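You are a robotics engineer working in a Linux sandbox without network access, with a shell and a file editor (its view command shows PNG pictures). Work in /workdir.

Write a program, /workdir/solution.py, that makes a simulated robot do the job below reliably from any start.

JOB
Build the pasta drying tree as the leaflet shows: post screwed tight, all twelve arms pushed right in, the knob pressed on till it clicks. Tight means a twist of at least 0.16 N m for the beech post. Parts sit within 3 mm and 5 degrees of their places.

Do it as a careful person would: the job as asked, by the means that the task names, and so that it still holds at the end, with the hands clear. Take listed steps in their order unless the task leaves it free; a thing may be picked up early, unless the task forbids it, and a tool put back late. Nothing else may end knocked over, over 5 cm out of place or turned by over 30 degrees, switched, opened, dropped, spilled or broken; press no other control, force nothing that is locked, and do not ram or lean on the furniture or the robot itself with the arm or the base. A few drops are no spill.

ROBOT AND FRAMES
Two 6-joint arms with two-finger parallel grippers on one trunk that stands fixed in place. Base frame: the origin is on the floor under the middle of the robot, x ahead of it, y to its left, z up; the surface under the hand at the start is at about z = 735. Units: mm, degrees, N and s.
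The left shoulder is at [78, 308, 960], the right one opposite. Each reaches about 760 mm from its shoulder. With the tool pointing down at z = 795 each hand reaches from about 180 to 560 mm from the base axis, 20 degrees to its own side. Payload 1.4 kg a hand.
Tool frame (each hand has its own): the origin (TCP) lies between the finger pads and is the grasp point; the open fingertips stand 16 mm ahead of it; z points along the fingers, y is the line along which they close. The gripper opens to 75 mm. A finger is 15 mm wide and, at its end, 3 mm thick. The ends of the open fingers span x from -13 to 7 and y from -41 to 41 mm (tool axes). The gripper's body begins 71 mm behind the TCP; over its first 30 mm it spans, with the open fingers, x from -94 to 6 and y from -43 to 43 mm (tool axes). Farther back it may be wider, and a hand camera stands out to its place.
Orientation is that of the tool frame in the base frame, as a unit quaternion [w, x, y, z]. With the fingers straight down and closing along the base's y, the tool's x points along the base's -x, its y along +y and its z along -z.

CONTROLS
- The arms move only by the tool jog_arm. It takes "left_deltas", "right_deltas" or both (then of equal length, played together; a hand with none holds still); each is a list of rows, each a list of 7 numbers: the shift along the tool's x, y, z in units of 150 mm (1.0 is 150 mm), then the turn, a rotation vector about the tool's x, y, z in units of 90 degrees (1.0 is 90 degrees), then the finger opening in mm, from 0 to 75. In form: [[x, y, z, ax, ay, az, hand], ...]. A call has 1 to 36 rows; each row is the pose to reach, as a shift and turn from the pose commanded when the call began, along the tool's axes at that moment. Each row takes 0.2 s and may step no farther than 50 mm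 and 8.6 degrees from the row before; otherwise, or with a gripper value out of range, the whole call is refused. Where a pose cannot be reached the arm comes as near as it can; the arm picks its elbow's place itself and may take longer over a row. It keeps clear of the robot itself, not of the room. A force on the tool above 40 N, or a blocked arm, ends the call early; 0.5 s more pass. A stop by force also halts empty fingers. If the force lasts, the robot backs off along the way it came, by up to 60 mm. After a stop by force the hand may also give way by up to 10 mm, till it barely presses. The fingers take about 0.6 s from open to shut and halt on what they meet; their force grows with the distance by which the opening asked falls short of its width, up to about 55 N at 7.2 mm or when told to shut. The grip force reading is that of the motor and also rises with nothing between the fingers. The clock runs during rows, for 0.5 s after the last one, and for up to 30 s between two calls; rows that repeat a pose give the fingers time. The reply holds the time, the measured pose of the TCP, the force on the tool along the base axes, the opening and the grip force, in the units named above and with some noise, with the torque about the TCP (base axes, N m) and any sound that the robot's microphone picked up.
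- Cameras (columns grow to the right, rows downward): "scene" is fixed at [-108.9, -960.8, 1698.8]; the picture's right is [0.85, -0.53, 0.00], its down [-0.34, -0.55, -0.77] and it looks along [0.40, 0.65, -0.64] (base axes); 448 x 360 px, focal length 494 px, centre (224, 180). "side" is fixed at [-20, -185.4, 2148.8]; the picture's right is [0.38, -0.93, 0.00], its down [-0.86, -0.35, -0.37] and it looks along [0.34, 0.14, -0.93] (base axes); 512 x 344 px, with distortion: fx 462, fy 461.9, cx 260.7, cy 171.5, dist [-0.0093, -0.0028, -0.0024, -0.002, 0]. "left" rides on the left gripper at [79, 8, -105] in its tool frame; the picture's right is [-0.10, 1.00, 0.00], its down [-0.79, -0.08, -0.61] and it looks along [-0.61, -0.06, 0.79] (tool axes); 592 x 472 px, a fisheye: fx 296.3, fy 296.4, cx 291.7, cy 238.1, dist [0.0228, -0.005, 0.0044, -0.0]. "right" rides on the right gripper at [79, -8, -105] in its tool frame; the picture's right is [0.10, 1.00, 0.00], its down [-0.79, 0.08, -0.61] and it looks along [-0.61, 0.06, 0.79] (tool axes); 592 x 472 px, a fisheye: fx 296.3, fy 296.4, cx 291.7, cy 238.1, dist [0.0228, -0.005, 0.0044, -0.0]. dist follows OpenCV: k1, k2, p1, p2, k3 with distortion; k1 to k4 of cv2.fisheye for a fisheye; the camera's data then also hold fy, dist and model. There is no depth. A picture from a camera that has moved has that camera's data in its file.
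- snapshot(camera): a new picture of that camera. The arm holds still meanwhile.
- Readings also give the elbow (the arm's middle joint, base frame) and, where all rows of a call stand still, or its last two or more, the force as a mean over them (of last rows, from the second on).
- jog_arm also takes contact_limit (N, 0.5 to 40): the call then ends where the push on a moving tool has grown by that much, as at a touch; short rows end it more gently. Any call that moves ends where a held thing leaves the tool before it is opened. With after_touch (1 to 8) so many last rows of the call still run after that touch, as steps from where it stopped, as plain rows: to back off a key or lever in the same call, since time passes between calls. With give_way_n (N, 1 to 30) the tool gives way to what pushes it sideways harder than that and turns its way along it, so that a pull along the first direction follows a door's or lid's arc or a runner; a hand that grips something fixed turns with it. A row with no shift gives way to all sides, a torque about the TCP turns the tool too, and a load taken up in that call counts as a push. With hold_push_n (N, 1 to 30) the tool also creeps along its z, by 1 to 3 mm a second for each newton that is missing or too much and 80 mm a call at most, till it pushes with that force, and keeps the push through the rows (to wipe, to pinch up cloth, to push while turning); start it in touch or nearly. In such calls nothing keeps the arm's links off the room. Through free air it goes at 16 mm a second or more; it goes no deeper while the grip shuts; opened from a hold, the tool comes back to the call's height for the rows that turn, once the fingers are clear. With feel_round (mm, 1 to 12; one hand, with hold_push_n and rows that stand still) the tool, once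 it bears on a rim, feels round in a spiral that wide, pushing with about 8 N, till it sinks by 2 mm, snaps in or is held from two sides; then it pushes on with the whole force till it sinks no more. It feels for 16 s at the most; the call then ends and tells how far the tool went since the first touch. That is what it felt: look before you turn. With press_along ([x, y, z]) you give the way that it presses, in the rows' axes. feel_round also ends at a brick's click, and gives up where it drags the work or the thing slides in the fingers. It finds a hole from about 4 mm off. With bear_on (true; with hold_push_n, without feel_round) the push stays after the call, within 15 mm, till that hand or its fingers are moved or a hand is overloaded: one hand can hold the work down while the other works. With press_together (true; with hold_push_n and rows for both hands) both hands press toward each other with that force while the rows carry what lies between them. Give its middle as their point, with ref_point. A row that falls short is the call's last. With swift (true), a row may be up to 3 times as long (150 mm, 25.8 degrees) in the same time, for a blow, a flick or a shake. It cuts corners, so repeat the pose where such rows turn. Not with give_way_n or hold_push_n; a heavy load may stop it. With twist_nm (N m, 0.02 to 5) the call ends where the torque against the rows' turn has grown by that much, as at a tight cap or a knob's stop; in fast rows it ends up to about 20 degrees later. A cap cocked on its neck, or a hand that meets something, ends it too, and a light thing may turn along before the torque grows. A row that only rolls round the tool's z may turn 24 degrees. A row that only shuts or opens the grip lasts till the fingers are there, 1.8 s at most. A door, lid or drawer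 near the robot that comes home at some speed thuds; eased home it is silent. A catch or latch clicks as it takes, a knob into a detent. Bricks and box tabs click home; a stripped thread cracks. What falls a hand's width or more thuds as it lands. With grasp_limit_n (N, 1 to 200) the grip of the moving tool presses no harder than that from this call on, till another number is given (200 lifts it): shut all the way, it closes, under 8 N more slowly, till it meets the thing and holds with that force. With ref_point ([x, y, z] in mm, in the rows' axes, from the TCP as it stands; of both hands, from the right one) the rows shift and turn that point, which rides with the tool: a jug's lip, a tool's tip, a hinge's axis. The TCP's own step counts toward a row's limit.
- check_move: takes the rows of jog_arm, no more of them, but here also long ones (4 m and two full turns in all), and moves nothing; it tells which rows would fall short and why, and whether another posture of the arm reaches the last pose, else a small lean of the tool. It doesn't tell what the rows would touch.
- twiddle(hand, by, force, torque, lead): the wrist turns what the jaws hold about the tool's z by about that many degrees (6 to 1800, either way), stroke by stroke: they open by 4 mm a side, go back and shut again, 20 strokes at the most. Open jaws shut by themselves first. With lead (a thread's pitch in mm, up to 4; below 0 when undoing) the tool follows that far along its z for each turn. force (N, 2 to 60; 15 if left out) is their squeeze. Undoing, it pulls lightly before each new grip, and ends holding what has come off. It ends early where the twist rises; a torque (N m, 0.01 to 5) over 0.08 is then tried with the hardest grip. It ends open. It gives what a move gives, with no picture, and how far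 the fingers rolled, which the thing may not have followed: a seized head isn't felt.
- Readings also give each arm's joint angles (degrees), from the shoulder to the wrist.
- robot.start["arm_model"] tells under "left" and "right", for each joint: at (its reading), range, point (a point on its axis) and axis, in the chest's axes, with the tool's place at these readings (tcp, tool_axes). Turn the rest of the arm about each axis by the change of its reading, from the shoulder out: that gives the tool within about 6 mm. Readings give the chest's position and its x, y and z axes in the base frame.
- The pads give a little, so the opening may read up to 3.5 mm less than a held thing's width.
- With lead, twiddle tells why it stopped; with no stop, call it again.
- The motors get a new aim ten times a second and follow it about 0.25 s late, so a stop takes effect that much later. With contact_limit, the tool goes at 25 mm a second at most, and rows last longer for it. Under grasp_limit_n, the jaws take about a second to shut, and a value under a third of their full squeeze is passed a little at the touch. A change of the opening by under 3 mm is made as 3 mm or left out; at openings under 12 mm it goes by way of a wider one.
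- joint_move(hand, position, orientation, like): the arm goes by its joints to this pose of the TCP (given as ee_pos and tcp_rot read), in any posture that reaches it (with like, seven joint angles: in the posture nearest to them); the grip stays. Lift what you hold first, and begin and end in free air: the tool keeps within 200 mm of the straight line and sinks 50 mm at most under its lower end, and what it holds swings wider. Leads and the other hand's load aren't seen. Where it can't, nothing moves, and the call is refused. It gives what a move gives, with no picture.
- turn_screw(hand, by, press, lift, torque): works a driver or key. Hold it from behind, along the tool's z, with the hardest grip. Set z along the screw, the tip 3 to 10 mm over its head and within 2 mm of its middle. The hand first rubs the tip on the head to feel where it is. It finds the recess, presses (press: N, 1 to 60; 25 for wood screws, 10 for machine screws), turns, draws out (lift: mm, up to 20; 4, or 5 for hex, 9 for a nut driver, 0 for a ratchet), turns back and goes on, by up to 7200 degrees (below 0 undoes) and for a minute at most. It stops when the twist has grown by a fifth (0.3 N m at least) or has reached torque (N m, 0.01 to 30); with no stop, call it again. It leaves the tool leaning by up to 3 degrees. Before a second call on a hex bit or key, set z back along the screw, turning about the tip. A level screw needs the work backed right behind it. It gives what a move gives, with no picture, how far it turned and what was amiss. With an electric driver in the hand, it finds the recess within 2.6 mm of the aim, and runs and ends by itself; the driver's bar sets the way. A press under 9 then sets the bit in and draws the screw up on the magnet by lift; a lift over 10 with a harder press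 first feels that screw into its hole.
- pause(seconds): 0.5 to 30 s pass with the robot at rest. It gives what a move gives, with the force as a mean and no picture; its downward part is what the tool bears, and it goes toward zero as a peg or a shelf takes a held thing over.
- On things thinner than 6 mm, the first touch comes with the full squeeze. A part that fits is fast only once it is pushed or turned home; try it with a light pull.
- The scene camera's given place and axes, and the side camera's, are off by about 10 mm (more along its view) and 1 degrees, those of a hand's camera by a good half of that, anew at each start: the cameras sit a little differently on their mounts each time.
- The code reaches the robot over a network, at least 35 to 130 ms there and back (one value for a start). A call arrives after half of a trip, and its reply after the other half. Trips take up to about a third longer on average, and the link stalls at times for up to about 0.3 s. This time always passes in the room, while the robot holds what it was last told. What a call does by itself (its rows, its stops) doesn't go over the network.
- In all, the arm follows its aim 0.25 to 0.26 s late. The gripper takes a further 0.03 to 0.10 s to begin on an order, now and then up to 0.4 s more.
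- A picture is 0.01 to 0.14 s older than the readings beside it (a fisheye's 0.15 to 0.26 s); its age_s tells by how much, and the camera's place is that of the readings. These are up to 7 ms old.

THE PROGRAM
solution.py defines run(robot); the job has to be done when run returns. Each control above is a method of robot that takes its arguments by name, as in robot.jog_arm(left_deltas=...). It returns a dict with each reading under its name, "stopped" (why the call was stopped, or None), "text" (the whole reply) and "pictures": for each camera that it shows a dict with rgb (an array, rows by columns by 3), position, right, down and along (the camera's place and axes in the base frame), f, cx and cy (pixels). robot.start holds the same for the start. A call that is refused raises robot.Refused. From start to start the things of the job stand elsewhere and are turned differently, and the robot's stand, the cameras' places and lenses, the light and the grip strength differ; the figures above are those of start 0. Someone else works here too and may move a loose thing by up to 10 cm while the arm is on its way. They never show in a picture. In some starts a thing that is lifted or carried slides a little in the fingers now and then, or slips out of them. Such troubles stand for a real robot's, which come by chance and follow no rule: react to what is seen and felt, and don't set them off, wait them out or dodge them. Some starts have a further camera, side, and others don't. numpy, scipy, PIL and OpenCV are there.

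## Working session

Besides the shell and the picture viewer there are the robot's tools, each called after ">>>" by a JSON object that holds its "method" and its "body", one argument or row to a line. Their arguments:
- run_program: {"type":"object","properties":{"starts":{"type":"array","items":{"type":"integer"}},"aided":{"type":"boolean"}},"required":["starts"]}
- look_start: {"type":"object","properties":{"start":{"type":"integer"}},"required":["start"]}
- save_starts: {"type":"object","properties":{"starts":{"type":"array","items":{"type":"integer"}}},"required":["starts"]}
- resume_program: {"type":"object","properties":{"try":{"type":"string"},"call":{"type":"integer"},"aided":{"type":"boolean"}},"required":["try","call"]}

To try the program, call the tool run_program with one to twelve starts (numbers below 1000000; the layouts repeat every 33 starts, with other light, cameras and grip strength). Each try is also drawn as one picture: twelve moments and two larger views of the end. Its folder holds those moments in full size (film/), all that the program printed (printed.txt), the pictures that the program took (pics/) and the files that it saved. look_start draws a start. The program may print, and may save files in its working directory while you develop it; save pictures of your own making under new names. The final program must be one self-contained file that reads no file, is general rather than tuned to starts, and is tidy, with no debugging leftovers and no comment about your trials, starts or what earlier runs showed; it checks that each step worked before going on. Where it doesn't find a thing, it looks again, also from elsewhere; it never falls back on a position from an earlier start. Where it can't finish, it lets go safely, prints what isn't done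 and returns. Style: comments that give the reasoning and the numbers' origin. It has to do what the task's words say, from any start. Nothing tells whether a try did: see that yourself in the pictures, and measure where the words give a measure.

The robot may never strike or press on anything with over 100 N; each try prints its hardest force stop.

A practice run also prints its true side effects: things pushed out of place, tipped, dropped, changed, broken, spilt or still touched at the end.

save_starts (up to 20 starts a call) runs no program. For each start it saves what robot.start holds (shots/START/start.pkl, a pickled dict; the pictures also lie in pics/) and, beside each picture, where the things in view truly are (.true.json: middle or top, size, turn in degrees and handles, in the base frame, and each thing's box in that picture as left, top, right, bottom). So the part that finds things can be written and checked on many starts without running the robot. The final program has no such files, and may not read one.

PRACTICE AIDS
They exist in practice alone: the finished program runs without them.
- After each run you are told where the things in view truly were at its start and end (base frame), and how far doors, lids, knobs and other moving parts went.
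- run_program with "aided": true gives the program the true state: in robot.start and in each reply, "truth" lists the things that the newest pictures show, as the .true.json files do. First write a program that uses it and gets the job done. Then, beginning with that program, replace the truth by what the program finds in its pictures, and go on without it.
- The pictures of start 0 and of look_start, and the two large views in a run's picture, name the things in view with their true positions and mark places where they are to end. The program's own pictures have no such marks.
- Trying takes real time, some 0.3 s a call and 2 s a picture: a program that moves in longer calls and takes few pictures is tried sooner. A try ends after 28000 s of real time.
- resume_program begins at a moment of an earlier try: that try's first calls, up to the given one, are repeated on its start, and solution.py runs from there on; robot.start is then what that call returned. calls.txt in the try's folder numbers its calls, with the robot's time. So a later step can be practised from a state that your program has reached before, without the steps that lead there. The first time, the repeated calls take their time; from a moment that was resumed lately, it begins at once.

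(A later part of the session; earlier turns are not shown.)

```bash
cd /workdir && cat src/p5_post.py | sed -n 230,524p; cat src/dev_head.py src/dev_tail.py build.py
```

```text
        """Stands the knob up where the tree's arms will not overhang it.

        A lying knob is taken aslant one way and set down aslant the other way. Where its
        surroundings forbid that, it is first laid down in the open.
        """
        knob = self.knob
        foot = place((self.tree or self.foot).pose)
        for _ in range(4):
            x, y = combinations(np.arange(240, 540, 20), np.arange(-540, 550, 20))
            spots = np.vstack([np.c_[x, y, 0 * x + TABLE], np.r_[place(knob.pose)[:2], TABLE]])
            short = np.maximum.reduce([260 - norm(spots - self.spot), 130 - to_segment(spots, foot, self.spot),
                                       75 - self.free_table([knob])[cell_of(spots)], 0 * spots[:, 0]])
            stands = knob.pose[2, 2] > 0.9
            if stands and short[-1] < short.min() + 25:
                return
            cost = short + norm(spots - place(knob.pose)) / 25
            good = [i for i in np.argsort(cost) if short[i] < short.min() + 15]
            turn, i = combinations(np.arange(0, 360, 30), good[:120:4])
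            plan = self.plan(knob, knob_grasps(AROUND, (0, 15, 30) if stands else (-52, -47, -42, 42, 47, 52)),
                             frame(spin(2, turn), spots[i]), cost[i])
            if plan:
                self.move(knob, *plan)
            else:
                pitches = np.outer([1, -1], [60, 75, 90, 105, 120, 135]).ravel()
                self.lay_down(knob, knob_grasps(np.arange(0, 360, 7.5), pitches, 8), knob_grasps([0], [52]), self.arms)
        raise Mishap("the knob would not stand")

    def stud_grasp(self, arm, to):
        """The best grasp of the stud by the fingertips for dragging the foot to a place, and its ease.

        The stud slides along the pads, so they had better close along the way.
        """
        turn, pitch, roll = combinations(np.arange(-90, 91, 15), (0, 15, 30, 40, 48), (0, -45, 45, -90, 90))
        grasps = backed(frame(pointing(turn, pitch, roll), (FOOT_H + 9) * Z), 10)
        score = np.min([self.ease(arm, frame(p=at) @ grasps, [self.foot], 30, (0, HOVER))
                        for at in np.linspace(place(self.foot.pose), to, 4)], 0) - pitch / 8 - abs(roll) / 20
        score += 10 * abs(grasps[:, :3, 1] @ unit(to - place(self.foot.pose)))
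        score[abs(grasps[:, 2, 1]) > 0.2] = -np.inf     # the lower finger would meet the foot
        return inv(frame(self.foot.pose[:3, :3])) @ grasps[score.argmax()], score.max()

    def slide_foot(self, arm, to):
        """Drags the foot by its stud, taking a third of its weight off the table."""
        foot = self.foot
        for near_enough in (20, 20, 30):
            if norm(to - place(foot.pose)) < near_enough:
                return
            grasp, score = self.stud_grasp(arm, to)
            if score == -np.inf:
                raise Mishap("the foot is out of reach")
            self.take({arm: (foot, grasp)})
            way = (to - place(foot.world())) * [1, 1, 0]
            goal = shifted(arm.tool(), way)
            path = self.line(arm, goal)
            rows = self.rows(arm, np.vstack([path[0], pushing(arm, path, FOOT_DRAG * unit(way) + 3 * Z)]), 15)
            if self.play({arm: rows + rows[-1:]}) and norm(place(goal - arm.tool())) > 6:
                self.glide({arm: shifted(arm.tool(), place(goal - arm.tool()) * [1, 1, 0])}, 10, relative=True)
            self.let_go(arm, flat(8, 0.1), frame(p=np.r_[place(arm.tool() @ inv(grasp))[:2], TABLE]))
            self.withdraw(arm)
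            self.check(arm, foot, "got away")
        if norm(to - place(foot.pose)) > 30:
            raise Mishap("the foot did not slide to its place")

    # ---- setting one thing on another

    def centre_over(self, arm, base, height):
        """Holds a thing 5 mm over a point on the base's axis, and returns the tool's pose for touching it.

        One view tells depth poorly, so the other hand looks from two sides.
        """
        thing, = self.held(arm)
        helper = self.other(arm)
        self.loosen(thing, [1, 0.5, 1, 0.5, 1, 0.5], arm.tool())
        view = self.picture(arm)
        self.see_held(view, thing)
        self.see(view, base)
        unlike = [(azimuth(arm.tool()[:3, 2]), 15)]
        for turn in range(6):
            if turn < 2:
                self.travel({helper: self.viewpoint(helper, carry(base.pose, (height + 15) * Z), 110, unlike)}, 75)
                unlike.append((azimuth(helper.tool()[:3, 2]), 80))
            view, (fit,) = self.look(helper, base)
            if (fit or 0) < GONE:
                raise Mishap(f"the {base.name} is not where it was")
            seen, now = self.see_held(view, thing), thing.world()
            goal = along(Z, carry(base.pose, (height + (5 if turn else 12)) * Z), now[:3, 0])
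            off = gap(now, goal)
            dbg(thing.name, "off", off)  #D
            # The circling that follows finds some 3 mm, so each further look asks for less.
            if turn > 1 and (seen or turn > 3) and max(norm(off[:2]), norm(off[3:])) < 0.5 + turn / 2:
                return shifted(goal, -5 * Z) @ inv(thing.pose)
            self.glide({arm: goal @ inv(thing.pose)}, GENTLE, relative=True)
        raise Mishap(f"the {thing.name} could not be centred")

    def feel(self, seats, force, wide):
        """Rows that take tools to poses and circle there with a light push; seats: {arm: (pose, way)}.

        Friction holds a tip still, so the circles are wider than the offset that they find.
        """
        moves = {}
        for arm, (seat, way) in seats.items():
            count = np.arange(20)
            radii = wide * np.minimum(np.minimum(count / 9, 1), (19 - count) / 3)
            circles = (radii[:, None] * heading(55 * count)) @ along(way)[:3, :3].T
            circles = np.array([arm.reading_for(shifted(seat, by)) for by in circles])
            path = np.vstack([paced(self.line(arm, seat, arm.q), 3), pushing(arm, circles, force * way)])
            moves[arm] = [(q + arm.told - arm.q, 0) for q in path]
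        return moves

    def holds(self, arm):
        """Tries what was just set on with a light pull; if it has taken, the foot's 9 N keep it down.

        The pull lifts a free hand by 7 mm or more, a held one by 3 at the most.
        """
        low = arm.tool()
        self.play({arm: [(pushing(arm, arm.q, pull * Z), 0) for pull in (0, 4, 8, 8, 8)]})
        dbg("rise", (arm.tool() - low)[2, 3])  #D
        if (arm.tool() - low)[2, 3] < 4.8:
            self.play({arm: [(arm.reading_for(low), 0)] * 2})
            return True
        self.glide({arm: shifted(low, 25 * Z)})
        return False

    # ---- the post

    def stroke_range(self, arm, grasp, at):
        """The widest clockwise run (120 at most) in which a hand can hold the upright post: span, start."""
        turns = np.arange(270, -271, -10)
        tools = frame(spin(2, turns), at) @ grasp
        q = arm.rough_reading_for(tools)
        good = (leeway(q) > 8) & (self.ease(arm, tools, [self.post, self.foot, self.tree], 75) > 25)
        (span, start), begin = (0, 0), 0
        for i in range(1, len(turns)):
            if not (good[i] and good[i - 1] and abs(q[i] - q[i - 1]).max() < 25):
                begin = i
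            span, start = max((span, start), (turns[begin] - turns[i], turns[begin]))
        return min(span, 120), start - max(0, span - 120) / 2

    def plan_post(self):
        """The arm and the grasp that can both pick the post up and start it on its thread, or None."""
        best = (40, None)
        for arm in self.arms:
            for height, lean in zip(*combinations(np.arange(65, 190, 15), (STROKE_LEAN, 5))):
                span = self.stroke_range(arm, rod_grasps([0], [height], [lean])[0], self.spot + FOOT_H * Z)[0]
                grasps = rod_grasps(np.arange(0, 360, 10), [height], [lean])
                tools = self.post.pose @ grasps
                score = (self.ease(arm, tools, [self.post], 2 * POST_R + SPARE, (0, HOVER)) - 12 * tools[:, 2, 2]
                         + span / 6 + lean / 4 - abs(height - 90) / 10)
                if span >= 50 and score.max() > best[0]:
                    best = score.max(), (arm, grasps[score.argmax()])
                    note = height, lean, span  #D
        dbg("post plan", best[0], best[1] and (best[1][0].name, note))  #D
        return best[1]

    def holding_upright(self, arm, at, part):
        """Joint readings that hold the post upright at a place, so far through a stroke; and its span."""
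        grasp = inv(self.post.pose)
        grasp = frame(spin(2, -azimuth(grasp[:3, 2]))) @ grasp
        span, start = self.stroke_range(arm, grasp, at)
        if span == 0:
            raise Mishap("the post cannot be held upright")
        return arm.reading_for(frame(spin(2, start - part * span), at) @ grasp), span

    def fetch_post(self):
        foot, post = self.foot, self.post
        reach = {arm: self.stud_grasp(arm, place(foot.pose))[1] for arm in self.arms}
        if min(reach.values()) < 25:
            # Only one hand gets at the foot, and that one may be needed for the post.
            self.slide_foot(max(reach, key=reach.get), self.work_spot([]))
            self.spot = self.work_spot([post])
        plan = self.plan_post()
        if plan is None:
            self.lay_down(post, rod_grasps(AROUND, np.arange(50, 200, 15), (-15, 0, 15), flips=(0, 180)),
                          rod_grasps([0], [95], [STROKE_LEAN]), self.arms)
            plan = self.plan_post()
        if plan is None:
            raise Mishap("the post is out of reach")
        self.take({plan[0]: (post, plan[1])})
        self.lift([plan[0]], 50)

    def mount_post(self):
        """Brings the foot to the work spot and starts the post on its thread."""
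        foot, post = self.foot, self.post
        arm, helper = post.holder, self.other(post.holder)
        if norm(self.spot - place(foot.pose)) > 20:
            self.travel({arm: self.holding_upright(arm, np.array([400, 400 * arm.side, TABLE + 70]), 0.5)[0]})
            self.slide_foot(helper, self.spot)
        # Under a firm push the post's end hardly slides, so each repeat is lighter, wider and deeper.
        for push, wide, deeper in ((5, 3.5, 3), (1, 5, 5), (1, 6.5, 8)):
            self.rest(helper)
            q, span = self.holding_upright(arm, carry(foot.pose, (FOOT_H + STUD_H + 22) * Z), 0)
            self.travel({arm: q})
            seat = shifted(self.centre_over(arm, foot, FOOT_H + STUD_H), -deeper * Z)
            self.rest(helper)
            lag, centre = arm.told - arm.q, place(seat @ post.pose)
            turning = pushing(arm, paced(self.arc(arm, seat, centre, -span, -Z), BRISK), -5 * Z)
            self.play({arm: self.feel({arm: (seat, -Z)}, push, wide)[arm] + [(q + lag, 0) for q in turning]})
            if self.holds(arm):
                self.tree, self.screwed, arm.load = self.add("tree", TREE), span, 0.0
                self.put(self.tree, frame(p=np.r_[place(post.world())[:2], TABLE + FOOT_H]), flat(3, 0.1))
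                self.retire(foot, post)
                return
        raise Mishap("the post does not take the thread")

    def swing_back(self, arm, start):
        """Opens the fingers round the post and takes them to where a stroke starts."""
        centre = place(self.tree.pose)
        back = wrap(start - azimuth(arm.tool()[:3, 2]) - 60) + 60
        ending = frame(spin(2, start - back), centre) @ STROKE_GRASP
        path = np.vstack([self.line(arm, ending, arm.read), self.arc(arm, ending, centre, back)])
        self.play({arm: [(arm.read, 72)] * 2 + self.rows(arm, path, TRAVEL, 72)})

    def stroke(self, arm, start, angle, shift):
        """Grips the post and turns it clockwise; returns the twist at the end."""
        centre = place(self.tree.pose)
        path = self.arc(arm, frame(spin(2, start), centre) @ STROKE_GRASP, centre, -angle, shift)
        self.play({arm: [(path[0], grip) for grip in (72, 52, 0, 0)] + self.rows(arm, path, 60, 0)},
                  grasp_limit_n=CLUTCH)
        dbg("twist", arm.torque)  #D
        if abs(arm.width + 1 - 2 * POST_R) > 4:
            raise Mishap(f"the {arm.name} hand missed the post")
        now = np.r_[place(arm.tool() @ inv(STROKE_GRASP))[:2], centre[2]]
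        self.put(self.tree, frame(spin(2, -angle) @ self.tree.pose[:3, :3], now), flat(3, 8))
        return arm.torque[2]

    def facing(self):
        """By how much the holes of the level in hand are turned left from the y axis."""
        return azimuth(self.tree.pose[:3, 0]) + HOLE_TURN * self.level - 90

    def leave_post(self, arm):
        self.swing_back(arm, -SIDE_ON * arm.side)
        self.withdraw(arm)

    def screw_post(self):
        """The hand with the wider strokes turns the post; the other one watches the foot."""
        centre = place(self.tree.pose)
        ranges = {arm: self.stroke_range(arm, STROKE_GRASP, centre) for arm in self.arms}
        arm = max(self.arms, key=lambda arm: ranges[arm][0] + 25 * (arm.grip == 0))
        helper, (span, start) = self.other(arm), ranges[arm]
        if helper.grip == 0:
            self.leave_post(helper)
        if span < 40:
            raise Mishap("the post is out of reach")
        if arm.grip:
            self.rest(helper)
            side_on = frame(spin(2, -SIDE_ON * arm.side), centre) @ STROKE_GRASP
            self.travel({arm: arm.reading_for(backed(side_on, HOVER))}, 72)
            self.check(arm, self.tree, "is not where it was")
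            self.glide({arm: shifted(side_on, place(self.tree.pose) - centre)})
        try:
            self.swing_back(arm, start)
            sweep = self.arc(arm, arm.tool(), place(self.tree.pose), -span)[::6]
            self.travel({helper: self.viewpoint(helper, carry(self.tree.pose, 50 * Z), 145, partner=sweep)}, 75)
            self.tighten(arm, span, start)
        finally:
            self.leave_post(arm)
        self.rest(*self.arms)

    def tighten(self, arm, span, start):
        """Turns the post till the foot turns along, and on till the lowest holes face the hands.

        The foot's friction on the table, some 0.4 N m (12 N at about 50 mm, friction 0.7), is
        then the twist on the thread: well over the 0.16 N m asked. A stroke gives up to two
        signs of it, its twist and the turn of the marble's veins; three are asked for.
        """
        tree, before, twist, signs = self.tree, None, 0, 0
        left, angle, follows = None, span, 1.0
        for _ in range(28):
            tree.holes = []
            view, (fit,) = self.look(self.other(arm), tree)
            if (fit or 0) < GONE:
                raise Mishap("the tree is not where it was")
            pattern = veins(view, place(tree.pose))
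            if before is not None and self.screwed > THREAD_TURN - 150:
                signs += int(has_turned(before, pattern)) + int(twist > 0.15)
            before, self.tight = pattern, self.tight or signs >= 3
            if self.tight:
                if not self.find_holes([view, self.picture(arm)]):
                    raise Mishap("the post's holes were not found")
                was, left = left, (self.facing() - FACING + 15) % 180 - 15
                dbg("facing", wrap(self.facing(), 180), left)  #D
                if left < 7:
                    return
                if was is not None:             # the pads creep, so the tree makes only a part of a stroke
                    follows = np.clip((wrap(was - left - 60, 180) + 60) / angle + 0.15, 0.4, 1)
                angle = min(span, 7 + left / follows)
            sink = 0 if signs else THREAD_PITCH * angle / 360
            twist = self.stroke(arm, start, angle, self.homeward(angle / 10) - sink * Z)
            self.screwed += angle
            self.swing_back(arm, start)
        raise Mishap("the post does not get tight")

    def homeward(self, most):
        """A shift of the tree towards the work spot; while it turns it slides easily."""
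        way = (self.spot - place(self.tree.pose)) * [1, 1, 0]
        return unit(way) * np.clip(norm(way) - 8, 0, most)

# ---- development only ----
DBG = dict(file=None, n=0, draw=None)
np.set_printoptions(precision=2, suppress=True, linewidth=220, legacy='1.25')
def dbg(*a):
    if DBG['file']: print(f"[{DBG['n']}]", *[round(float(x), 2) if isinstance(x, (float, np.floating)) else x for x in a], file=DBG['file'], flush=True)
def dbg_see(view, thing, uv, fits, share, change, maha, res):
    dbg(f'  see {view.arm.name[0]} {thing.name} n={len(uv)} share={share:.2f} m={maha:.0f} res={np.median(abs(res[fits])) if fits.any() else 0:.2f}', change, dbg_off(thing, change))
    if DBG['draw']: DBG['draw'](view, thing, uv, fits)
def dbg_off(thing, change):
    name, mid = dict(dowel=('dowel arm', 75), post=('beech post', 125), tree=('beech post', 125), knob=('red top knob', 22.5), foot=('marble foot', 17.5)).get(thing.name, ('', 0))
    c = [np.array(t['centre']) for t in DBG.get('things', []) if t['name'] == name]
    if not c: return ''
    at = carry(nudged(thing.world(), change), mid * Z)
    return ('held ' if thing.holder else '') + 'off ' + str((at - min(c, key=lambda p: norm(p - at))).round(1))
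def dbg_play(rig, moves, reply, count, options):
    for arm in moves:
        dbg(f'play {arm.name[0]} rows={count} t={reply["time_s"]} at', place(arm.tool()).round(1), 'lag', gap(arm.tool(), arm.tool(arm.told)).round(1), 'F', arm.force, 'w', arm.width, options or '', reply['stopped'] or '', [(k, v) for k, v in reply.items() if not k.startswith(('left_', 'right_', 'chest', 'left j', 'right j')) and k not in ('stopped', 'text', 'time_s', 'pictures', 'truth') and not k.startswith('stop')] or '')
import pickle as _pickle, io as _io, zlib as _zlib, base64 as _b64
class _Pk(_pickle.Pickler):
    def persistent_id(s, o):
        if isinstance(o, type) and globals().get(o.__name__) is o and o.__module__ == Thing.__module__: return o.__name__
        if o is DBG.get('robot'): return '_robot'
class _Un(_pickle.Unpickler):
    def persistent_load(s, k): return DBG['robot'] if k == '_robot' else globals()[k]
def checkpoint(job, tag):
    b = _io.BytesIO(); _Pk(b).dump(job); open(f'ck_{DBG["n"]}_{tag}.bin', 'wb').write(_zlib.compress(b.getvalue())); dbg('CHECKPOINT', tag)
def restore(data):
    return _Un(_io.BytesIO(_zlib.decompress(data))).load()


# ---- development wrapper ----
import json as _json, time as _time, traceback as _tb
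class _Rec:
    def __init__(s, robot):
        s._r = robot; s.Refused = robot.Refused; s.start = robot.start; s.t0 = _time.time()
        s._f = open('calls.jsonl', 'w'); s._w('start', {}, robot.start)
    def _w(s, name, kw, r):
        d = {k: v for k, v in r.items() if k != 'pictures'}
        d['pictures'] = {c: {k: v for k, v in p.items() if k != 'rgb'} for c, p in r.get('pictures', {}).items()}
        s._f.write(_json.dumps(dict(n=DBG['n'], name=name, kw=kw, r=d, real=round(_time.time() - s.t0, 1)), default=lambda o: o.tolist()) + '\n'); s._f.flush()
        if name == 'snapshot' and r.get('truth'):
            th = r['truth']; th = th['things'] if isinstance(th, dict) else th
            DBG['things'] = th
            line = ' '.join(t['name'][:5] + str([round(v) for v in (*t['centre'], t['yaw'], t['tilt'])]).replace(' ', '') for t in th if t['name'] in ('marble foot', 'beech post', 'red top knob') or (t['name'] == 'dowel arm' and t['centre'][2] != 757))
            if line != DBG.get('truth'): dbg('TRUTH', line)
            DBG['truth'] = line
    def __getattr__(s, name):
        if name.startswith('__'): raise AttributeError(name)
        def call(**kw):
            DBG['n'] += 1
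            try: r = getattr(s._r, name)(**kw)
            except s.Refused as e:
                s._w(name, kw, {'refused': str(e)}); raise
            s._w(name, kw, r); return r
        return call
_run = run
def run(robot):
    DBG['file'] = open('dbg.txt', 'w'); DBG['n'] = globals().get('FIRST_CALL', 0); DBG['robot'] = rec = _Rec(robot)
    try:
        job = restore(_b64.b64decode(STATE)) if 'STATE' in globals() else None
        if 'experiment' in globals(): experiment(job or Job(rec))
        elif job: job.finish()
        else: _run(rec)
    except Exception:
        dbg(_tb.format_exc()); print(_tb.format_exc()[-500:])
"""build.py [final] [exp=file.py] [ck=path.bin] [out=path]"""
import sys,re,base64,glob
a=dict(x.split('=') if '=' in x else (x,1) for x in sys.argv[1:])
P=[open(f).read() for f in sorted(glob.glob('/workdir/src/p[0-9]_*.py'))]
if 'final' in a:
    s=''.join(l for l in ''.join(P).splitlines(True) if not l.rstrip().endswith('#D'))
else:
    s=P[0]+open('/workdir/src/dev_head.py').read()+''.join(P[1:])
    if 'exp' in a: s+='\n'+open(a['exp']).read()
    if 'ck' in a:
        f=glob.glob(a['ck'])[0]; n=int(f.split('ck_')[-1].split('_')[0]); s+=f'\nSTATE="{base64.b64encode(open(f,"rb").read()).decode()}"\nFIRST_CALL={n}\n'; print(f,n)
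    s+=open('/workdir/src/dev_tail.py').read()
compile(s,'solution.py','exec'); open(a.get('out','/workdir/solution.py'),'w').write(s)
```

```bash
cd /workdir && cat ent.py | head -60; grep -c "pressed" runs/0[12]*/dbg.txt | tr '\n' ' ' | cut -c1-1800; echo; grep -n "felt$" runs/0[12]*/dbg.txt | cut -c1-140 | tail -30; grep -n "DOWEL_GRASPS =" -B8 -A16 src/p5_post.py
```

```text
import sys,re,numpy as np
for d in sys.argv[1:]:
    if d=='-s': continue
    L=open(f'runs/{d}/dbg.txt').read().split('\n'); print('==',d); tot=[0,0,0]; seen=set()
    for i,l in enumerate(L):
        m=re.match(r'\[(\d+)\] CHECKPOINT lined(\d)',l)
        if m:
            T={'left':[],'right':[]}; j=i+1; P=[]
            while j<len(L) and not re.search(r' see |CHECKPOINT|MISHAP',L[j]):
                t=re.match(r'\[\d+\] tip (\w+) \[(.*?)\] (\S+)',L[j])
                if t: T[t[1]].append((t[3],np.array(t[2].split(),float)))
                t=re.match(r'\[\d+\] pressed \[(.*?)\]',L[j])
                if t: P.append('/'.join(f'{float(x):.0f}' for x in t[1].split()))
                j+=1
            out=f'{m[1]:>4} L{m[2]}'; bad=False
            for a,v in T.items():
                c=[x for k,x in v if k[0]=='-']; e=[(k,x) for k,x in v if k[0]!='-']
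                s=(f'{len(c)}x({c[-1][0]:+.1f},{c[-1][1]:+.1f}) ({e[0][1][0]:+.1f},{e[0][1][1]:+.1f}) '+' '.join(('f' if k=='felt' else '')+f'{-x[2]:.1f}' for k,x in e)) if c and e else 'in'
                out+=f' {a[0]}: {s:<50}'; bad|='f' in s
                if c and e: tot[0 if 'f' not in s else 1 if -e[-1][1][2]>10 else 2]+=1
            if bad or '-s' not in sys.argv or len(P)>2: print(out,*P)
        if 'MISHAP' in l: print('   MISHAP',l[:8])
    print('   straight, felt, failed',tot)
runs/010_start22/dbg.txt:0 runs/010_start3/dbg.txt:0 runs/010_start5/dbg.txt:0 runs/010_start6/dbg.txt:0 runs/011_start14/dbg.txt:0 runs/011_start3/dbg.txt:0 runs/011_start5/dbg.txt:0 runs/011_start6/dbg.txt:0 runs/011_start8/dbg.txt:0 runs/011_start9/dbg.txt:0 runs/012_start3/dbg.txt:0 runs/012_start6/dbg.txt:0 runs/013_start0/dbg.txt:0 runs/013_start11/dbg.txt:0 runs/013_start14/dbg.txt:0 runs/013_start3/dbg.txt:0 runs/013_start6/dbg.txt:0 runs/013_start9/dbg.txt:0 runs/014_start0/dbg.txt:0 runs/015_start0/dbg.txt:0 runs/015_start11/dbg.txt:0 runs/015_start14/dbg.txt:0 runs/015_start3/dbg.txt:0 runs/015_start6/dbg.txt:0 runs/015_start9/dbg.txt:0 runs/016_start11/dbg.txt:0 runs/016_start12/dbg.txt:0 runs/016_start2/dbg.txt:0 runs/016_start3/dbg.txt:0 runs/016_start4/dbg.txt:0 runs/016_start9/dbg.txt:0 runs/017_start13/dbg.txt:0 runs/017_start19/dbg.txt:0 runs/017_start2/dbg.txt:0 runs/017_start26/dbg.txt:0 runs/017_start4/dbg.txt:0 runs/017_start7/dbg.txt:0 runs/018_start13/dbg.txt:0 runs/018_start17/dbg.txt:0 runs/018_start27/dbg.txt:0 runs/018_start28/dbg.txt:0 runs/018_start5/dbg.txt:0 runs/018_start8/dbg.txt:0 runs/019_start17/dbg.txt:0 runs/020_start16/dbg.txt:11 runs/020_start17/dbg.txt:11 runs/020_start18/dbg.txt:11 runs/020_start20/dbg.txt:11 runs/020_start25/dbg.txt:11 runs/020_start27/dbg.txt:11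 runs/020_start30/dbg.txt:11 runs/020_start34/dbg.txt:11 runs/020_start41/dbg.txt:11 runs/020_start43/dbg.txt:11 runs/020_start55/dbg.txt:11 runs/020_start56/dbg.txt:11 runs/021_start21/dbg.txt:11 runs/021_start24/dbg.txt:11 runs/021_start25/dbg.txt:11 runs/021_start29/dbg.txt:11 runs/021_start31/dbg.txt:11 runs/021_start35/dbg.txt:11 runs/021_start36/dbg.txt:11 runs/021_start38/dbg.txt:11 runs/021_start40/dbg.txt:11 runs/021_start47/dbg.txt:11 runs/021_start48/dbg.txt

runs/021_start65/dbg.txt:477:[164] tip right [-2.26  0.85 -4.89] felt
runs/021_start65/dbg.txt:576:[199] tip left [-4.05 -0.47 -5.51] felt
runs/021_start65/dbg.txt:670:[234] tip left [-2.72 -0.36 -4.92] felt
runs/022_start29/dbg.txt:650:[189] tip right [ 0.54 -1.82 -2.33] felt
runs/022_start37/dbg.txt:790:[256] tip left [-0.44  0.89 -0.98] felt
runs/022_start39/dbg.txt:754:[218] tip left [ -9.07  -0.13 -15.29] felt
runs/022_start42/dbg.txt:417:[129] tip right [-1.06 -1.3  -4.46] felt
runs/022_start44/dbg.txt:563:[164] tip right [ 0.7   0.3  -3.78] felt
runs/022_start44/dbg.txt:596:[181] tip right [ -5.15  -0.96 -13.51] felt
runs/022_start44/dbg.txt:721:[225] tip right [ -4.36  -2.19 -12.81] felt
runs/022_start44/dbg.txt:844:[274] tip left [ 0.67  1.1  -1.17] felt
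runs/022_start44/dbg.txt:996:[338] tip left [-3.71 -1.46 -4.83] felt
runs/022_start44/dbg.txt:1113:[387] tip left [-5.96 -1.73 -6.73] felt
runs/022_start44/dbg.txt:1229:[436] tip left [0.51 1.41 0.06] felt
runs/022_start44/dbg.txt:1261:[452] tip left [-2.94 -0.22 -2.67] felt
runs/022_start46/dbg.txt:988:[335] tip left [0.24 2.88 1.08] felt
runs/022_start46/dbg.txt:989:[335] tip right [-1.95  1.01 -5.03] felt
runs/022_start48/dbg.txt:598:[192] tip left [-4.11  0.52 -6.26] felt
runs/022_start52/dbg.txt:471:[154] tip left [ -7.92   0.4  -14.82] felt
runs/022_start52/dbg.txt:879:[300] tip left [ 0.    2.75 -4.73] felt
runs/022_start52/dbg.txt:1019:[363] tip right [-2.57  0.3  -5.73] felt
runs/022_start59/dbg.txt:447:[149] tip left [ 0.21  0.44 -0.67] felt
runs/022_start59/dbg.txt:916:[328] tip left [-2.34 -1.04 -4.82] felt
runs/022_start61/dbg.txt:873:[297] tip left [0.42 2.53 2.14] felt
runs/022_start61/dbg.txt:906:[314] tip left [-1.16  1.41  2.48] felt
runs/022_start61/dbg.txt:941:[331] tip left [-1.93  0.92  2.81] felt
runs/022_start61/dbg.txt:1087:[399] tip left [-2.75  5.53 -0.64] felt
runs/022_start61/dbg.txt:1088:[399] tip right [-3.23  1.99 -4.7 ] felt
runs/022_start99/dbg.txt:838:[278] tip left [ -8.24   2.34 -16.39] felt
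runs/027_start115/dbg.txt:870:[280] tip right [ -7.65  -0.47 -17.08] felt
5-FOOT_DRAG = 7.0                                 # N that slide the foot over the table
6-STROKE_LEAN = 19.0                              # with more, the gripper's body would touch the post
7-STROKE_GRASP = rod_grasps([0], [85], [STROKE_LEAN])[0]      # low, so that a stroke cannot tip the foot
8-SIDE_ON = 70.0                                  # hands come to the post from their side; behind is the robot's slab
9-CLUTCH = 30.0                                   # N of grip: turns the foot along, slips before it strips
10-THREAD_TURN = 1080.0                            # the thread is three turns long
11-FACING = 15.0                                   # a level is fitted with its holes so far left of the y axis
12-# Near the outer end and inside the rack's rail; the second depth takes a dowel off the bare table.
13:DOWEL_GRASPS = rod_grasps([0], (98, 92), (33, 27), (7, 12), [180])
14-ROLL = np.linspace(12, 35, 6)                   # the higher the level, the more the hands roll forwards
15-AGAINST_SAG = np.array([-1.8, -0.6])            # aimed high and far: a touch drags a tip down and nearer
16-END_FOR_END = frame(spin(0, 180), DOWEL_L * Z)
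17-# Where the shut fingers push, z out of them: their flat edge under the camera, or the back of either.
18-PUSH_FACES = [along(X, [6, 0, -2])] + [along([0, way, 0.17], [-5, 5.6 * way, -2]) for way in (1, -1)]
19-PROUD = 1.5                                     # an arm that stands out farther is pushed in again
20-CHECKS = 4                                      # how often at the most the arms are looked over
21-GONE = 0.35                                     # a thing that is elsewhere fits by less, a half hidden one by more
22-MISHAPS_A_STEP, MISHAPS = 6, 20                 # when to give up
23-
24-
25-def middle(pose):
26-    return carry(pose, DOWEL_L / 2 * Z)
27-
28-
29-class Job(Handler):
```

```bash
cd /workdir && python3 -c "
from PIL import Image
a=[Image.open('runs/028_start115/pics/'+n) for n in ('366_left.png','367_right.png')]
im=Image.new('RGB',(1184,472)); im.paste(a[0],(0,0)); im.paste(a[1],(592,0)); im.save('/tmp/p115.png')"
```

```text
(no output)
```

View /tmp/p115.png

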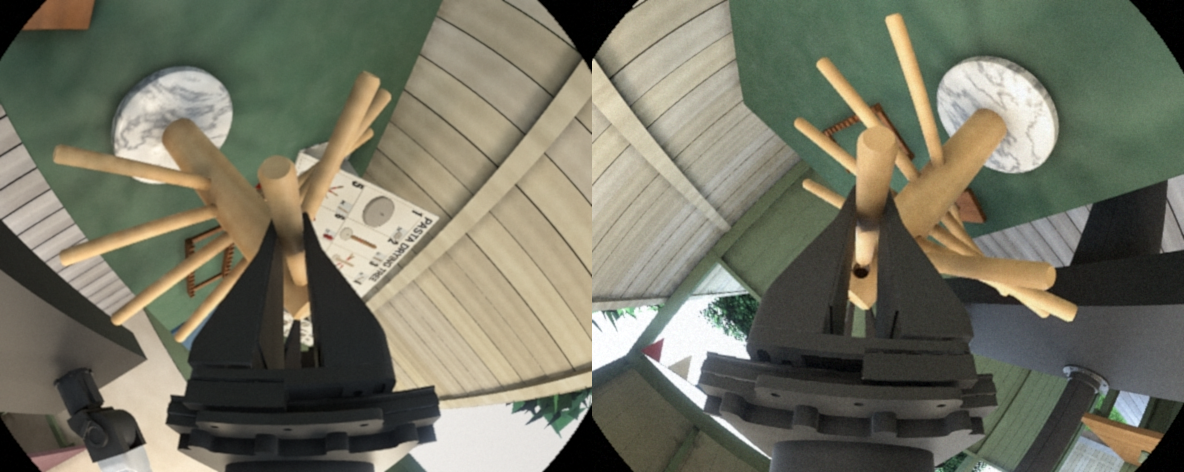

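```bash
cd /workdir && cat > st_ent.py <<'E'
import sys,re,glob,numpy as np
np.set_printoptions(precision=1,suppress=True,linewidth=200)
rows=[]
for f in sorted(glob.glob('runs/02[0-7]_*/dbg.txt')):
    L=open(f).read().split('\n'); lev=None; last={}
    for i,l in enumerate(L):
        m=re.match(r'\[(\d+)\] CHECKPOINT lined(\d)',l)
        if m: lev=int(m[2])
        m=re.match(r'\[(\d+)\] play (\w) rows.*lag \[(.*?)\] F \[(.*?)\]',l)
        if m: last[m[2]]=(np.array(m[3].split(),float),np.array(m[4].split(),float))
        m=re.match(r'\[(\d+)\] tip (\w)\w+ \[(.*?)\] (6|11|16)$',l)
        if m: rows.append((f[5:-8],int(m[1]),lev,m[2],int(m[4]),np.array(m[3].split(),float),*last[m[2]]))
for dep in (6,11,16):
    R=[r for r in rows if r[4]==dep]
    T=np.array([r[5] for r in R]); lag=np.array([r[6] for r in R]); F=np.array([r[7]*[1,1 if r[3]=='l' else -1,1] for r in R])
    print('aim',dep,len(R))
    for nm,A in (('tip',T),('lag',np.c_[np.linalg.norm(lag[:,:3],axis=1),np.linalg.norm(lag[:,3:],axis=1)]),('F',F)):
        print(' ',nm,*[np.percentile(A,p,0) for p in (0,1,10,50,90,99,100)])
for r in rows:
    if r[4]==16 and (-r[5][2]<13 or np.linalg.norm(r[7])>9): print(r[0],r[1],'L',r[2],r[3],r[5],r[6],r[7])
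E
python3 st_ent.py | cut -c1-230 | head -70; python3 -c "
import json;d=json.load(open('runs/028_start115/start.json'));print({k:v for k,v in d.items() if k.startswith(('left_','right_'))})"
```

```text
aim 6 461
  tip [-2.4 -2.7 -6.8] [-2.3 -1.8 -6.3] [-1.4 -0.7 -5.1] [-0.2  0.2 -3.3] [ 1.3  1.3 -0.6] [3.8 2.7 2.3] [4.5 3.5 3.7]
  lag [0.6 0.1] [0.8 0.1] [1.7 0.3] [3.3 0.6] [5.7 1.1] [8.6 2. ] [12.8  2.9]
  F [-5.7 -0.9 -3.5] [-4.7 -0.7 -2.8] [-3.   0.1 -1.7] [-1.2  1.9 -0.4] [2.7 4.4 1.4] [3.8 6.3 3.3] [4.3 6.9 4.7]
aim 11 462
  tip [ -7.8  -3.8 -15.9] [ -6.1  -1.7 -13.8] [ -1.8  -0.8 -12. ] [ -0.4   0.2 -10.4] [ 0.7  1.2 -8.2] [ 5.9  2.5 -2.1] [ 7.2  5.3 -1.7]
  lag [0.5 0. ] [0.7 0.1] [1.6 0.3] [3.7 0.8] [6.8 1.6] [15.3  3.7] [29.8  7.2]
  F [-5.1 -1.8 -4.7] [-4.3 -1.1 -3.1] [-2.8  0.  -1.9] [-0.9  1.5 -0.5] [2.2 3.1 1.2] [3.4 7.9 3.4] [5.3 9.4 4.3]
aim 16 443
  tip [ -3.7  -4.3 -18.3] [ -2.7  -1.4 -17.6] [ -1.4  -0.7 -16.7] [ -0.4   0.2 -15.5] [  0.4   1.  -14. ] [ 5.2  2.7 -7.5] [ 8.9  5.8 -4.5]
  lag [0.4 0.1] [0.5 0.1] [1.7 0.3] [4.2 0.9] [7.2 1.6] [19.5  5.1] [36.1  9. ]
  F [-7.4 -2.2 -3.5] [-4.7 -0.8 -3.2] [-2.9  0.2 -2. ] [-1.1  1.8 -0.6] [2.3 3.4 1.5] [4.  7.5 3.7] [ 4.7 11.   4.6]
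020_start18 154 L 0 l [ -0.6   3.2 -13.5] [ 9.5 -7.3  4.2 -1.2 -2.3  0.5] [-6.7  7.5  4.6]
020_start25 159 L 0 r [  0.7   0.1 -12. ] [-1.2  7.5  1.4  1.7  0.2  0.6] [-3.1 -5.4  3.2]
020_start25 469 L 5 l [ 6.   3.8 -5.4] [  9.2 -17.9   9.3  -5.3  -2.9   0.3] [-3.3  7.4 -2.4]
020_start41 605 L 5 l [  2.1   0.5 -12. ] [ 3.5 -9.1  5.5 -2.5 -1.  -1.7] [ 1.1  3.1 -3.5]
021_start21 251 L 3 l [ 4.4  3.  -8.1] [ 9.  -9.7  5.5 -2.3 -2.3 -0.9] [-4.5  5.6  0.7]
021_start21 254 L 3 r [ 5.5  1.7 -7.5] [-10.   11.7  -1.4   2.6   2.3   2.5] [ 1.7 -5.9  3. ]
021_start25 300 L 5 l [ 8.1 -1.2 -5.7] [  1.2 -18.9   3.9  -4.2  -0.2  -2.8] [-4.4  9.6  1.1]
022_start46 291 L 4 r [  1.6   0.6 -12.7] [-3.1  6.1  3.   1.3  0.5  0.8] [ 1.1 -0.4 -1.8]
022_start48 224 L 3 r [  3.9   0.8 -12.7] [-5.8 12.1  3.8  3.   1.3  2. ] [ 4.2 -2.   0. ]
022_start52 298 L 4 l [ 8.9  2.8 -4.5] [  8.6 -17.   10.5  -4.5  -2.4  -2.6] [-2.4  5.7  2. ]
022_start52 302 L 4 l [ 4.7  0.3 -9.5] [ 12.7 -27.7  19.3  -6.9  -4.4  -3.7] [-7.4 11.  -1. ]
022_start61 415 L 5 l [ -0.3  -0.6 -12.7] [ 1.4 -5.2  0.8 -1.1 -0.4  0.1] [-1.4  3.5 -3.1]
022_start99 181 L 2 l [  3.3   0.1 -11.4] [  5.5 -14.5   7.6  -3.6  -1.3  -1.7] [ 1.4  2.6 -1.9]
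022_start99 214 L 3 r [  2.2   0.8 -12. ] [-3.9  8.9  3.4  2.4  0.7  1.5] [ 4.7 -0.2 -1.8]
022_start99 276 L 5 l [ 6.8 -4.3 -6.7] [ -0.9 -19.5   1.7  -3.6   0.2  -3.7] [-3.6 11.   2.9]
027_start115 278 L 4 l [  0.3  -1.1 -12.5] [ 0.9 -8.9  1.6 -1.7 -0.2 -0.8] [-1.2  4.5  0.1]
027_start115 278 L 4 r [ 4.6  5.8 -7.5] [-16.4  14.   -1.7   3.3   3.3   3. ] [ 2.8 -7.9  2.3]
{'left_ee_pos': [336.7, 39.7, 980.8], 'left_tcp_rot': [0.374, 0.606, 0.698, 0.073], 'left_force': [-2.4, 5.3, 1.5], 'left_wrist_torque': [-0.32, -0.07, -0.1], 'left_gripper_width': 10.9, 'left_grasp_force': 52.2, 'left_joint angles': [54.2, -4.1, 0.0, 119.4, 22.5, 106.9, -34.3], 'left_elbow': [61.0, 299.0, 1222.9], 'right_ee_pos': [392.1, -165.2, 1007.0], 'right_tcp_rot': [-0.43, 0.778, -0.458, 0.013], 'right_force': [4.7, -13.1, 2.9], 'right_wrist_torque': [0.14, 0.01, 0.07], 'right_gripper_width': 10.9, 'right_grasp_force': 51.9, 'right_joint angles': [13.6, -16.4, 0.0, 126.9, 28.1, 57.2, -92.7], 'right_elbow': [7.1, -312.7, 1213.2]}
```

```bash
cd /workdir && grep -n "^def \|^class \|    def " src/p2_vision.py src/p5_post.py | head -90; grep -n "def darkness" -A22 src/p2_vision.py; grep -n "def knob_hole" -A16 src/p2_vision.py
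```

```text
src/p2_vision.py:8:def upright(colour, low, high, r):
src/p2_vision.py:12:def hole_frame(level, half):
src/p2_vision.py:17:def in_hole(level, half, depth=HOLE_DEPTH):
src/p2_vision.py:51:def stretch(colour, points, tangents, normals, keep=slice(None)):
src/p2_vision.py:56:def solid_outline(solid, eye):
src/p2_vision.py:85:def hole_outline(hole, eye):
src/p2_vision.py:95:def finger_outline():
src/p2_vision.py:106:def finger_balls(opening):
src/p2_vision.py:111:def hidden(eye, points, solids, grow):
src/p2_vision.py:129:class Thing:
src/p2_vision.py:132:    def __init__(self, name, solids, slot=None, frame_=(), width=0.0, weight=0.0):
src/p2_vision.py:140:    def world(self):
src/p2_vision.py:143:    def solids_at(self, pose, frames=False):
src/p2_vision.py:147:    def outline(self, pose, eye, others=()):
src/p2_vision.py:162:def sample(image, uv):
src/p2_vision.py:170:class View:
src/p2_vision.py:173:    def __init__(self, arm, picture):
src/p2_vision.py:181:    def classify(self):
src/p2_vision.py:210:    def camera(self):
src/p2_vision.py:213:    def project(self, camera, points):
src/p2_vision.py:221:    def trace(self, camera, outline):
src/p2_vision.py:229:    def share(self, maps, uv, colours):
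src/p2_vision.py:233:    def edges(self, uv, normals, colours, reach):
src/p2_vision.py:249:    def likeness(self, thing, pose):
src/p2_vision.py:282:def lever(axes, points, centre):
src/p2_vision.py:287:def mover(pose, centre):
src/p2_vision.py:293:class Arm:
src/p2_vision.py:296:    def __init__(self, name, slot):
src/p2_vision.py:308:    def heed(self, pose):
src/p2_vision.py:314:    def memory(self, q):
src/p2_vision.py:317:    def bend(self, q):
src/p2_vision.py:322:    def base(self):
src/p2_vision.py:326:    def tool(self, q=None):
src/p2_vision.py:330:    def camera(self, q=None):
src/p2_vision.py:333:    def reading_for(self, T):
src/p2_vision.py:338:    def rough_reading_for(self, T):
src/p2_vision.py:342:    def influence(self, q, centre):
src/p2_vision.py:353:class Tracker:
src/p2_vision.py:356:    def __init__(self):
src/p2_vision.py:370:    def add(self, name, solids, frame_=(), **sizes):
src/p2_vision.py:376:    def put(self, thing, pose, spread, holder=None):
src/p2_vision.py:384:    def loosen(self, thing, spread, about=None):
src/p2_vision.py:390:    def tie(self, thing, view):
src/p2_vision.py:399:    def solids(self, without=(), frames=False):
src/p2_vision.py:403:    def drift(self, arm, q):
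src/p2_vision.py:413:    def influence(self, view, thing, centre):
src/p2_vision.py:430:    def pixel_moves(view, camera, points, centre):
src/p2_vision.py:436:    def search(self, view, camera, outline, centre, C):
src/p2_vision.py:452:    def match(self, view, thing):
src/p2_vision.py:498:    def learn(self, fit):
src/p2_vision.py:502:    def see(self, view, thing, doubt=True):
src/p2_vision.py:515:    def correct(self, change):
src/p2_vision.py:522:    def see_fingers(self, view):
src/p2_vision.py:536:def from_above(views, height, known=()):
src/p2_vision.py:550:def patch(radius):
src/p2_vision.py:556:def mean_over(image, mask):
src/p2_vision.py:561:def ring(inner, outer):
src/p2_vision.py:565:def peak(score):
src/p2_vision.py:570:def find_bars(image, length, radius, offsets=(0,)):
src/p2_vision.py:584:def covered(solids, margin):
src/p2_vision.py:590:def likeliest(thing, poses, views):
src/p2_vision.py:594:def guess_rack(views, side):
src/p2_vision.py:605:def guess_foot(views):
src/p2_vision.py:615:def guess_knob(views):
src/p2_vision.py:631:def knob_hole(view, pose):
src/p2_vision.py:640:def guess_post(views, known):
src/p2_vision.py:657:def guess_dowel(views, known):
src/p2_vision.py:668:def veins(view, centre):
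src/p2_vision.py:678:def has_turned(before, after):
src/p2_vision.py:685:def turned_to_holes(views, pose, holes, may_flip):
src/p5_post.py:25:def middle(pose):
src/p5_post.py:29:class Job(Handler):
src/p5_post.py:31:    def __init__(self, robot):
src/p5_post.py:44:    def retire(self, *things):
src/p5_post.py:50:    def review(self, views, *things):
src/p5_post.py:63:    def adopt(self, thing, guesses, views, spread):
src/p5_post.py:74:    def find_racks(self, views):
src/p5_post.py:94:    def find_foot(self, views):
src/p5_post.py:97:    def find_post(self, views):
src/p5_post.py:109:    def find_knob(self, views):
src/p5_post.py:112:    def find_tree(self, views):
src/p5_post.py:117:        def best_turned(poses, turns):
src/p5_post.py:132:    def find_fallen_post(self, views):
src/p5_post.py:142:    def find_dowel(self, dowel, views):
src/p5_post.py:146:        def is_new(pose):
src/p5_post.py:157:    def find_holes(self, views):
src/p5_post.py:165:    def map_table(self, views):
src/p5_post.py:175:    def survey(self):
src/p5_post.py:213:    def work_spot(self, without):
src/p5_post.py:229:    def park_knob(self):
631:def knob_hole(view, pose):
632-    """Above 0 if a knob at this pose shows its dark hole, below 0 if it ought to and does not."""
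633-    camera = view.camera()
634-    face = carry(pose, np.array([1.5, 10.0])[:, None, None] * heading(np.arange(0, 360, 30)))
635-    hole, rim = np.median(sample(view.rgb, view.project(camera, face))[..., 0], 1)
636-    facing = -pose[:3, 2] @ unit(place(camera) - place(pose))
637-    return ramp(facing, 0.3, 0.6) * np.clip(0.7 - hole / (rim + 1), -0.3, 0.3)
638-
639-
640-def guess_post(views, known):
641-    """A thick bar of beech that lies (at times propped up at one end), or stands on its holder."""
642-    guesses, free = [], ~covered(known, 4)
643-    score, at, angle = find_bars(from_above(views, TABLE + POST_R + 4)["wood"] * free, POST_H, POST_R)
644-    dbg("post lying", score, at, angle)  #D
645-    if score > 0.3:
646-        for rise in (0, -0.045, 0.045, -0.09, 0.09):
647-            way = unit(heading(angle) + rise * Z)
```

```bash
cd /workdir && for v in 5 7 8 9; do echo "== v$v"; grep -n "def recover" -A22 src_v$v/p6_arms.py | grep -n -i "fast\|let_go\|glide" | cut -c1-170; done; grep -h "Trouble" runs/01[6-9]*/printed.txt runs/02*/printed.txt | sort | uniq -c | sort -rn; grep -l "did not stay in its hole\|does not go right in" runs/*/printed.txt; sed -n 29,62p src/p5_post.py; sed -n 112,212p src/p5_post.py
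```

```text
== v5
2:275-        """Frees the hands from whatever is fast or lost; what they still carry they keep, if it is needed."""
9:282-                elif thing.fast:
10:283-                    self.let_go(arm, [3, 3, 2, 1, 1, 2])
13:286-                    self.glide({arm: shifted(arm.tool(), 30 * (now[:3, 2] if at_post else Z))})
== v7
5:312-                now, thing.fast = thing.world(), thing is self.foot
9:316-                elif thing.fast:
10:317-                    self.let_go(arm, [3, 3, 2, 1, 1, 2])
13:320-                    self.glide({arm: shifted(arm.tool(), 35 * (now[:3, 2] if at_post else Z))})
== v8
5:324-                now, thing.fast = thing.world(), thing is self.foot
9:328-                elif thing.fast:
10:329-                    self.let_go(arm, [3, 3, 2, 1, 1, 2])
13:332-                    self.glide({arm: shifted(arm.tool(), 35 * (now[:3, 2] if at_post else Z))})
== v9
5:325-                now, thing.fast = thing.world(), thing is self.foot
9:329-                elif thing.fast:
10:330-                    self.let_go(arm, [3, 3, 2, 1, 1, 2])
13:333-                    self.glide({arm: shifted(arm.tool(), 35 * (now[:3, 2] if at_post else Z))})
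     20 Trouble: an arm does not go right in.
      8 Trouble: no way to move the dowel.
      7 Trouble: the knob is not where it was.
      7 Trouble: the dowel is not where it was.
      6 Trouble: an arm was stopped on its way.
      5 Trouble: the post is not where it was.
      4 Trouble: the tree is not where it was.
      4 Trouble: the knob was not found.
      4 Trouble: the arm sits badly in the left hand.
      4 Trouble: a hand is not where it has to push.
      3 Trouble: the post's holes were not found.
      3 Trouble: the dowel slipped out of the right hand.
      3 Trouble: the dowel slipped out of the left hand.
      3 Trouble: a hand met something on its way to a grasp.
      2 Trouble: the post slipped out of the left hand.
      2 Trouble: the post does not take the thread.
      2 Trouble: the post does not get tight.
      2 Trouble: the knob slipped out of the right hand.
      1 Trouble: the right hand missed the post.
      1 Trouble: the right hand missed the foot.
      1 Trouble: the post slipped out of the right hand.
      1 Trouble: the left hand missed the post.
      1 Trouble: the left hand missed the dowel.
      1 Trouble: the knob slipped out of the left hand.
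      1 Trouble: the knob did not stay as it was put down.
      1 Trouble: the foot slipped out of the left hand.
      1 Trouble: the arm sits badly in the right hand.
      1 Trouble: row 4 steps farther than a row can; nothing moved.
      1 Trouble: row 1 steps farther than a row can; nothing moved.
      1 Trouble: no clear way for the right arm.
      1 Trouble: an arm did not stay in its hole.
runs/015_start0/printed.txt
runs/015_start6/printed.txt
runs/015_start9/printed.txt
runs/016_start2/printed.txt
runs/016_start4/printed.txt
runs/017_start13/printed.txt
runs/017_start2/printed.txt
runs/017_start26/printed.txt
runs/020_start25/printed.txt
class Job(Handler):

    def __init__(self, robot):
        super().__init__(robot)
        self.racks = {arm: self.add("rack", RACK, RACK_RAILS) for arm in self.arms}
        self.foot = self.add("foot", FOOT, STUD, width=2 * STUD_R)
        self.post = self.add("post", POST, width=2 * POST_R, weight=0.26)
        self.knob = self.add("knob", KNOB, width=2 * BALL_R)
        self.foot.fast = True
        self.dowels = []                        # the arms that are not yet part of the tree
        self.fitted = []                        # and those that are
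        self.checks, self.proud = CHECKS, {}    # the checks still due, and what the last one found amiss
        self.spot = None                        # where the tree is built
        self.screwed, self.tight, self.level, self.capped = 0.0, False, 0, False

    def retire(self, *things):
        for thing in things:
            self.things.remove(thing)

    # ---- finding

    def review(self, views, *things):
        """Fits things to pictures taken before; for each, how well it fits those that show it.

        From one side a thing may pass for another behind it, so the best fit counts only half.
        """
        fits = []
        for view in views:
            self.drift(view.arm, view.q)
            fits.append([self.see(view, thing, doubt=False) for thing in things])
        shown = [[fit for fit in column if fit is not None] or [0] for column in zip(*fits)]
        dbg("review", [(t.name, np.array(column)) for t, column in zip(things, shown)])  #D
        return np.array([(max(column) + np.mean(column)) / 2 for column in shown])

    def find_tree(self, views):
        """The foot tells where the tree is; its arms, or else its holes, tell how it is turned."""
        tree = self.tree
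        whole = Thing("tree", tree.solids + tree.frame)

        def best_turned(poses, turns):
            return likeliest(whole, [pose @ frame(spin(2, turn)) for pose in poses for turn in turns
                                     if self.level or not turn], views)

        last, tree.holes = tree.pose, tree.holes * bool(self.level)
        guess = best_turned([last] + [shifted(foot, FOOT_H * Z) for foot in guess_foot(views)], range(0, 180, 6))
        if not self.adopt(tree, [guess], views, flat(8, 3)):
            self.put(tree, last, flat(8, 5))    # much of it may be hidden; the next close look will tell
            if not self.tight:
                self.find_fallen_post(views)
        elif self.level:
            tree.pose = best_turned([tree.pose], np.arange(-6, 7, 1.5))
        elif self.tight and not self.find_holes(views):
            raise Mishap("the post's holes were not found")

    def find_fallen_post(self, views):
        """If the post lies on the table again, it and the foot are parts once more."""
        self.things += [self.foot, self.post]
        self.foot.pose = self.post.holder = None
        if self.find_post(views) and self.post.pose[2, 2] < 0.7:
            self.retire(self.tree)
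            self.tree = None
        else:
            self.retire(self.foot, self.post)

    def find_dowel(self, dowel, views):
        """A lost arm lies somewhere, or sticks in one of the holes in hand."""
        known = self.solids(frames=True)

        def is_new(pose):
            return min(to_segment(middle(pose), s.a, s.b) for s in known) > DOWEL_R + 2

        holes = [self.tree.pose @ in_hole(self.level, half, depth) for half in (0, 1)
                 for depth in (6, 12, HOLE_DEPTH) if self.tight]
        dowel.fast = self.adopt(dowel, list(filter(is_new, holes)), views, [1.5, 1.5, 1, 2, 2, 2])
        if dowel.fast or self.adopt(dowel, guess_dowel(views, known), views, [4, 4, 4, 3, 3, 3]) and is_new(dowel.pose):
            return True
        dowel.pose = None
        return False

    def find_holes(self, views):
        tree = self.tree
        pose, score = turned_to_holes(views, tree.pose, HOLES, may_flip=False)
        dbg("hole slide", pose[2, 3] - tree.pose[2, 3])  #D
        tree.pose, tree.holes = frame(pose[:3, :3], place(tree.pose)), list(HOLES)
        self.loosen(tree, [0, 0, 0, 0, 0, 4])
        return score > 0.25 and self.review(views, tree) > 0.5

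    def map_table(self, views):
        """Where low things lie that are not tracked, or the table ends, and where the leaflet is."""
        bare = np.max([from_above([view], TABLE)["table"] for view in views], 0) > 0.6
        bare |= covered(self.solids(frames=True), 7)
        other = cv2.morphologyEx(np.uint8(~bare), cv2.MORPH_OPEN, np.ones((3, 3))) > 0
        self.clutter = distance_to(other)
        # The leaflet leans away, so from here it covers the plane from its lower edge backwards.
        white = (from_above(views, TABLE)["marble"] > 0.5) & other & (GRID[..., 0] > 520)
        self.leaflet = distance_to(cv2.morphologyEx(np.uint8(white), cv2.MORPH_OPEN, np.ones((7, 7))) > 0)

    def survey(self):
        """Looks over the whole table, searches anew for whatever is not where it was, and returns the pictures."""
        views = []
        for q in SURVEY:
            goals = {}
            for arm in self.arms:               # each as low as the tree and what the hand holds allow
                poses = (q + self.variety * self.random.uniform(-1, 1, 6) * [1, 0.5, 0.5, 0, 1, 3]
                         + np.outer(np.arange(6), [-4, -3, -7, 6, 0, 0]))
                goals[arm] = poses[np.minimum(self.clearance(arm, poses, width=75, partner=()), 30).argmax()]
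            self.travel(goals, 75)
            for arm in self.arms:
                views.append(self.picture(arm))
                if not self.held(arm):
                    self.see_fingers(views[-1])
        if any(rack.solids for rack in self.racks.values()):
            self.find_racks(views)
        if self.tree:
            self.find_tree(views)
        known = [thing for thing in self.scene() if thing is not self.tree]
        for thing in known:
            self.loosen(thing, 3 * thing.freedom)
        for thing, fit in zip(known, self.review(views, *known)):
            if fit < 0.65:
                thing.pose = None
        for thing, find in ((self.foot, self.find_foot), (self.post, self.find_post), (self.knob, self.find_knob)):
            if thing in self.things and thing.pose is None and not find(views):
                thing.pose = None
                raise Mishap(f"the {thing.name} was not found")
        for dowel in self.dowels:
            if dowel.pose is None and not self.find_dowel(dowel, views):
                break
        self.map_table(views)
        if self.tree is None:
            self.spot = self.work_spot([self.knob, self.post])
        return views

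    # ---- making room
```

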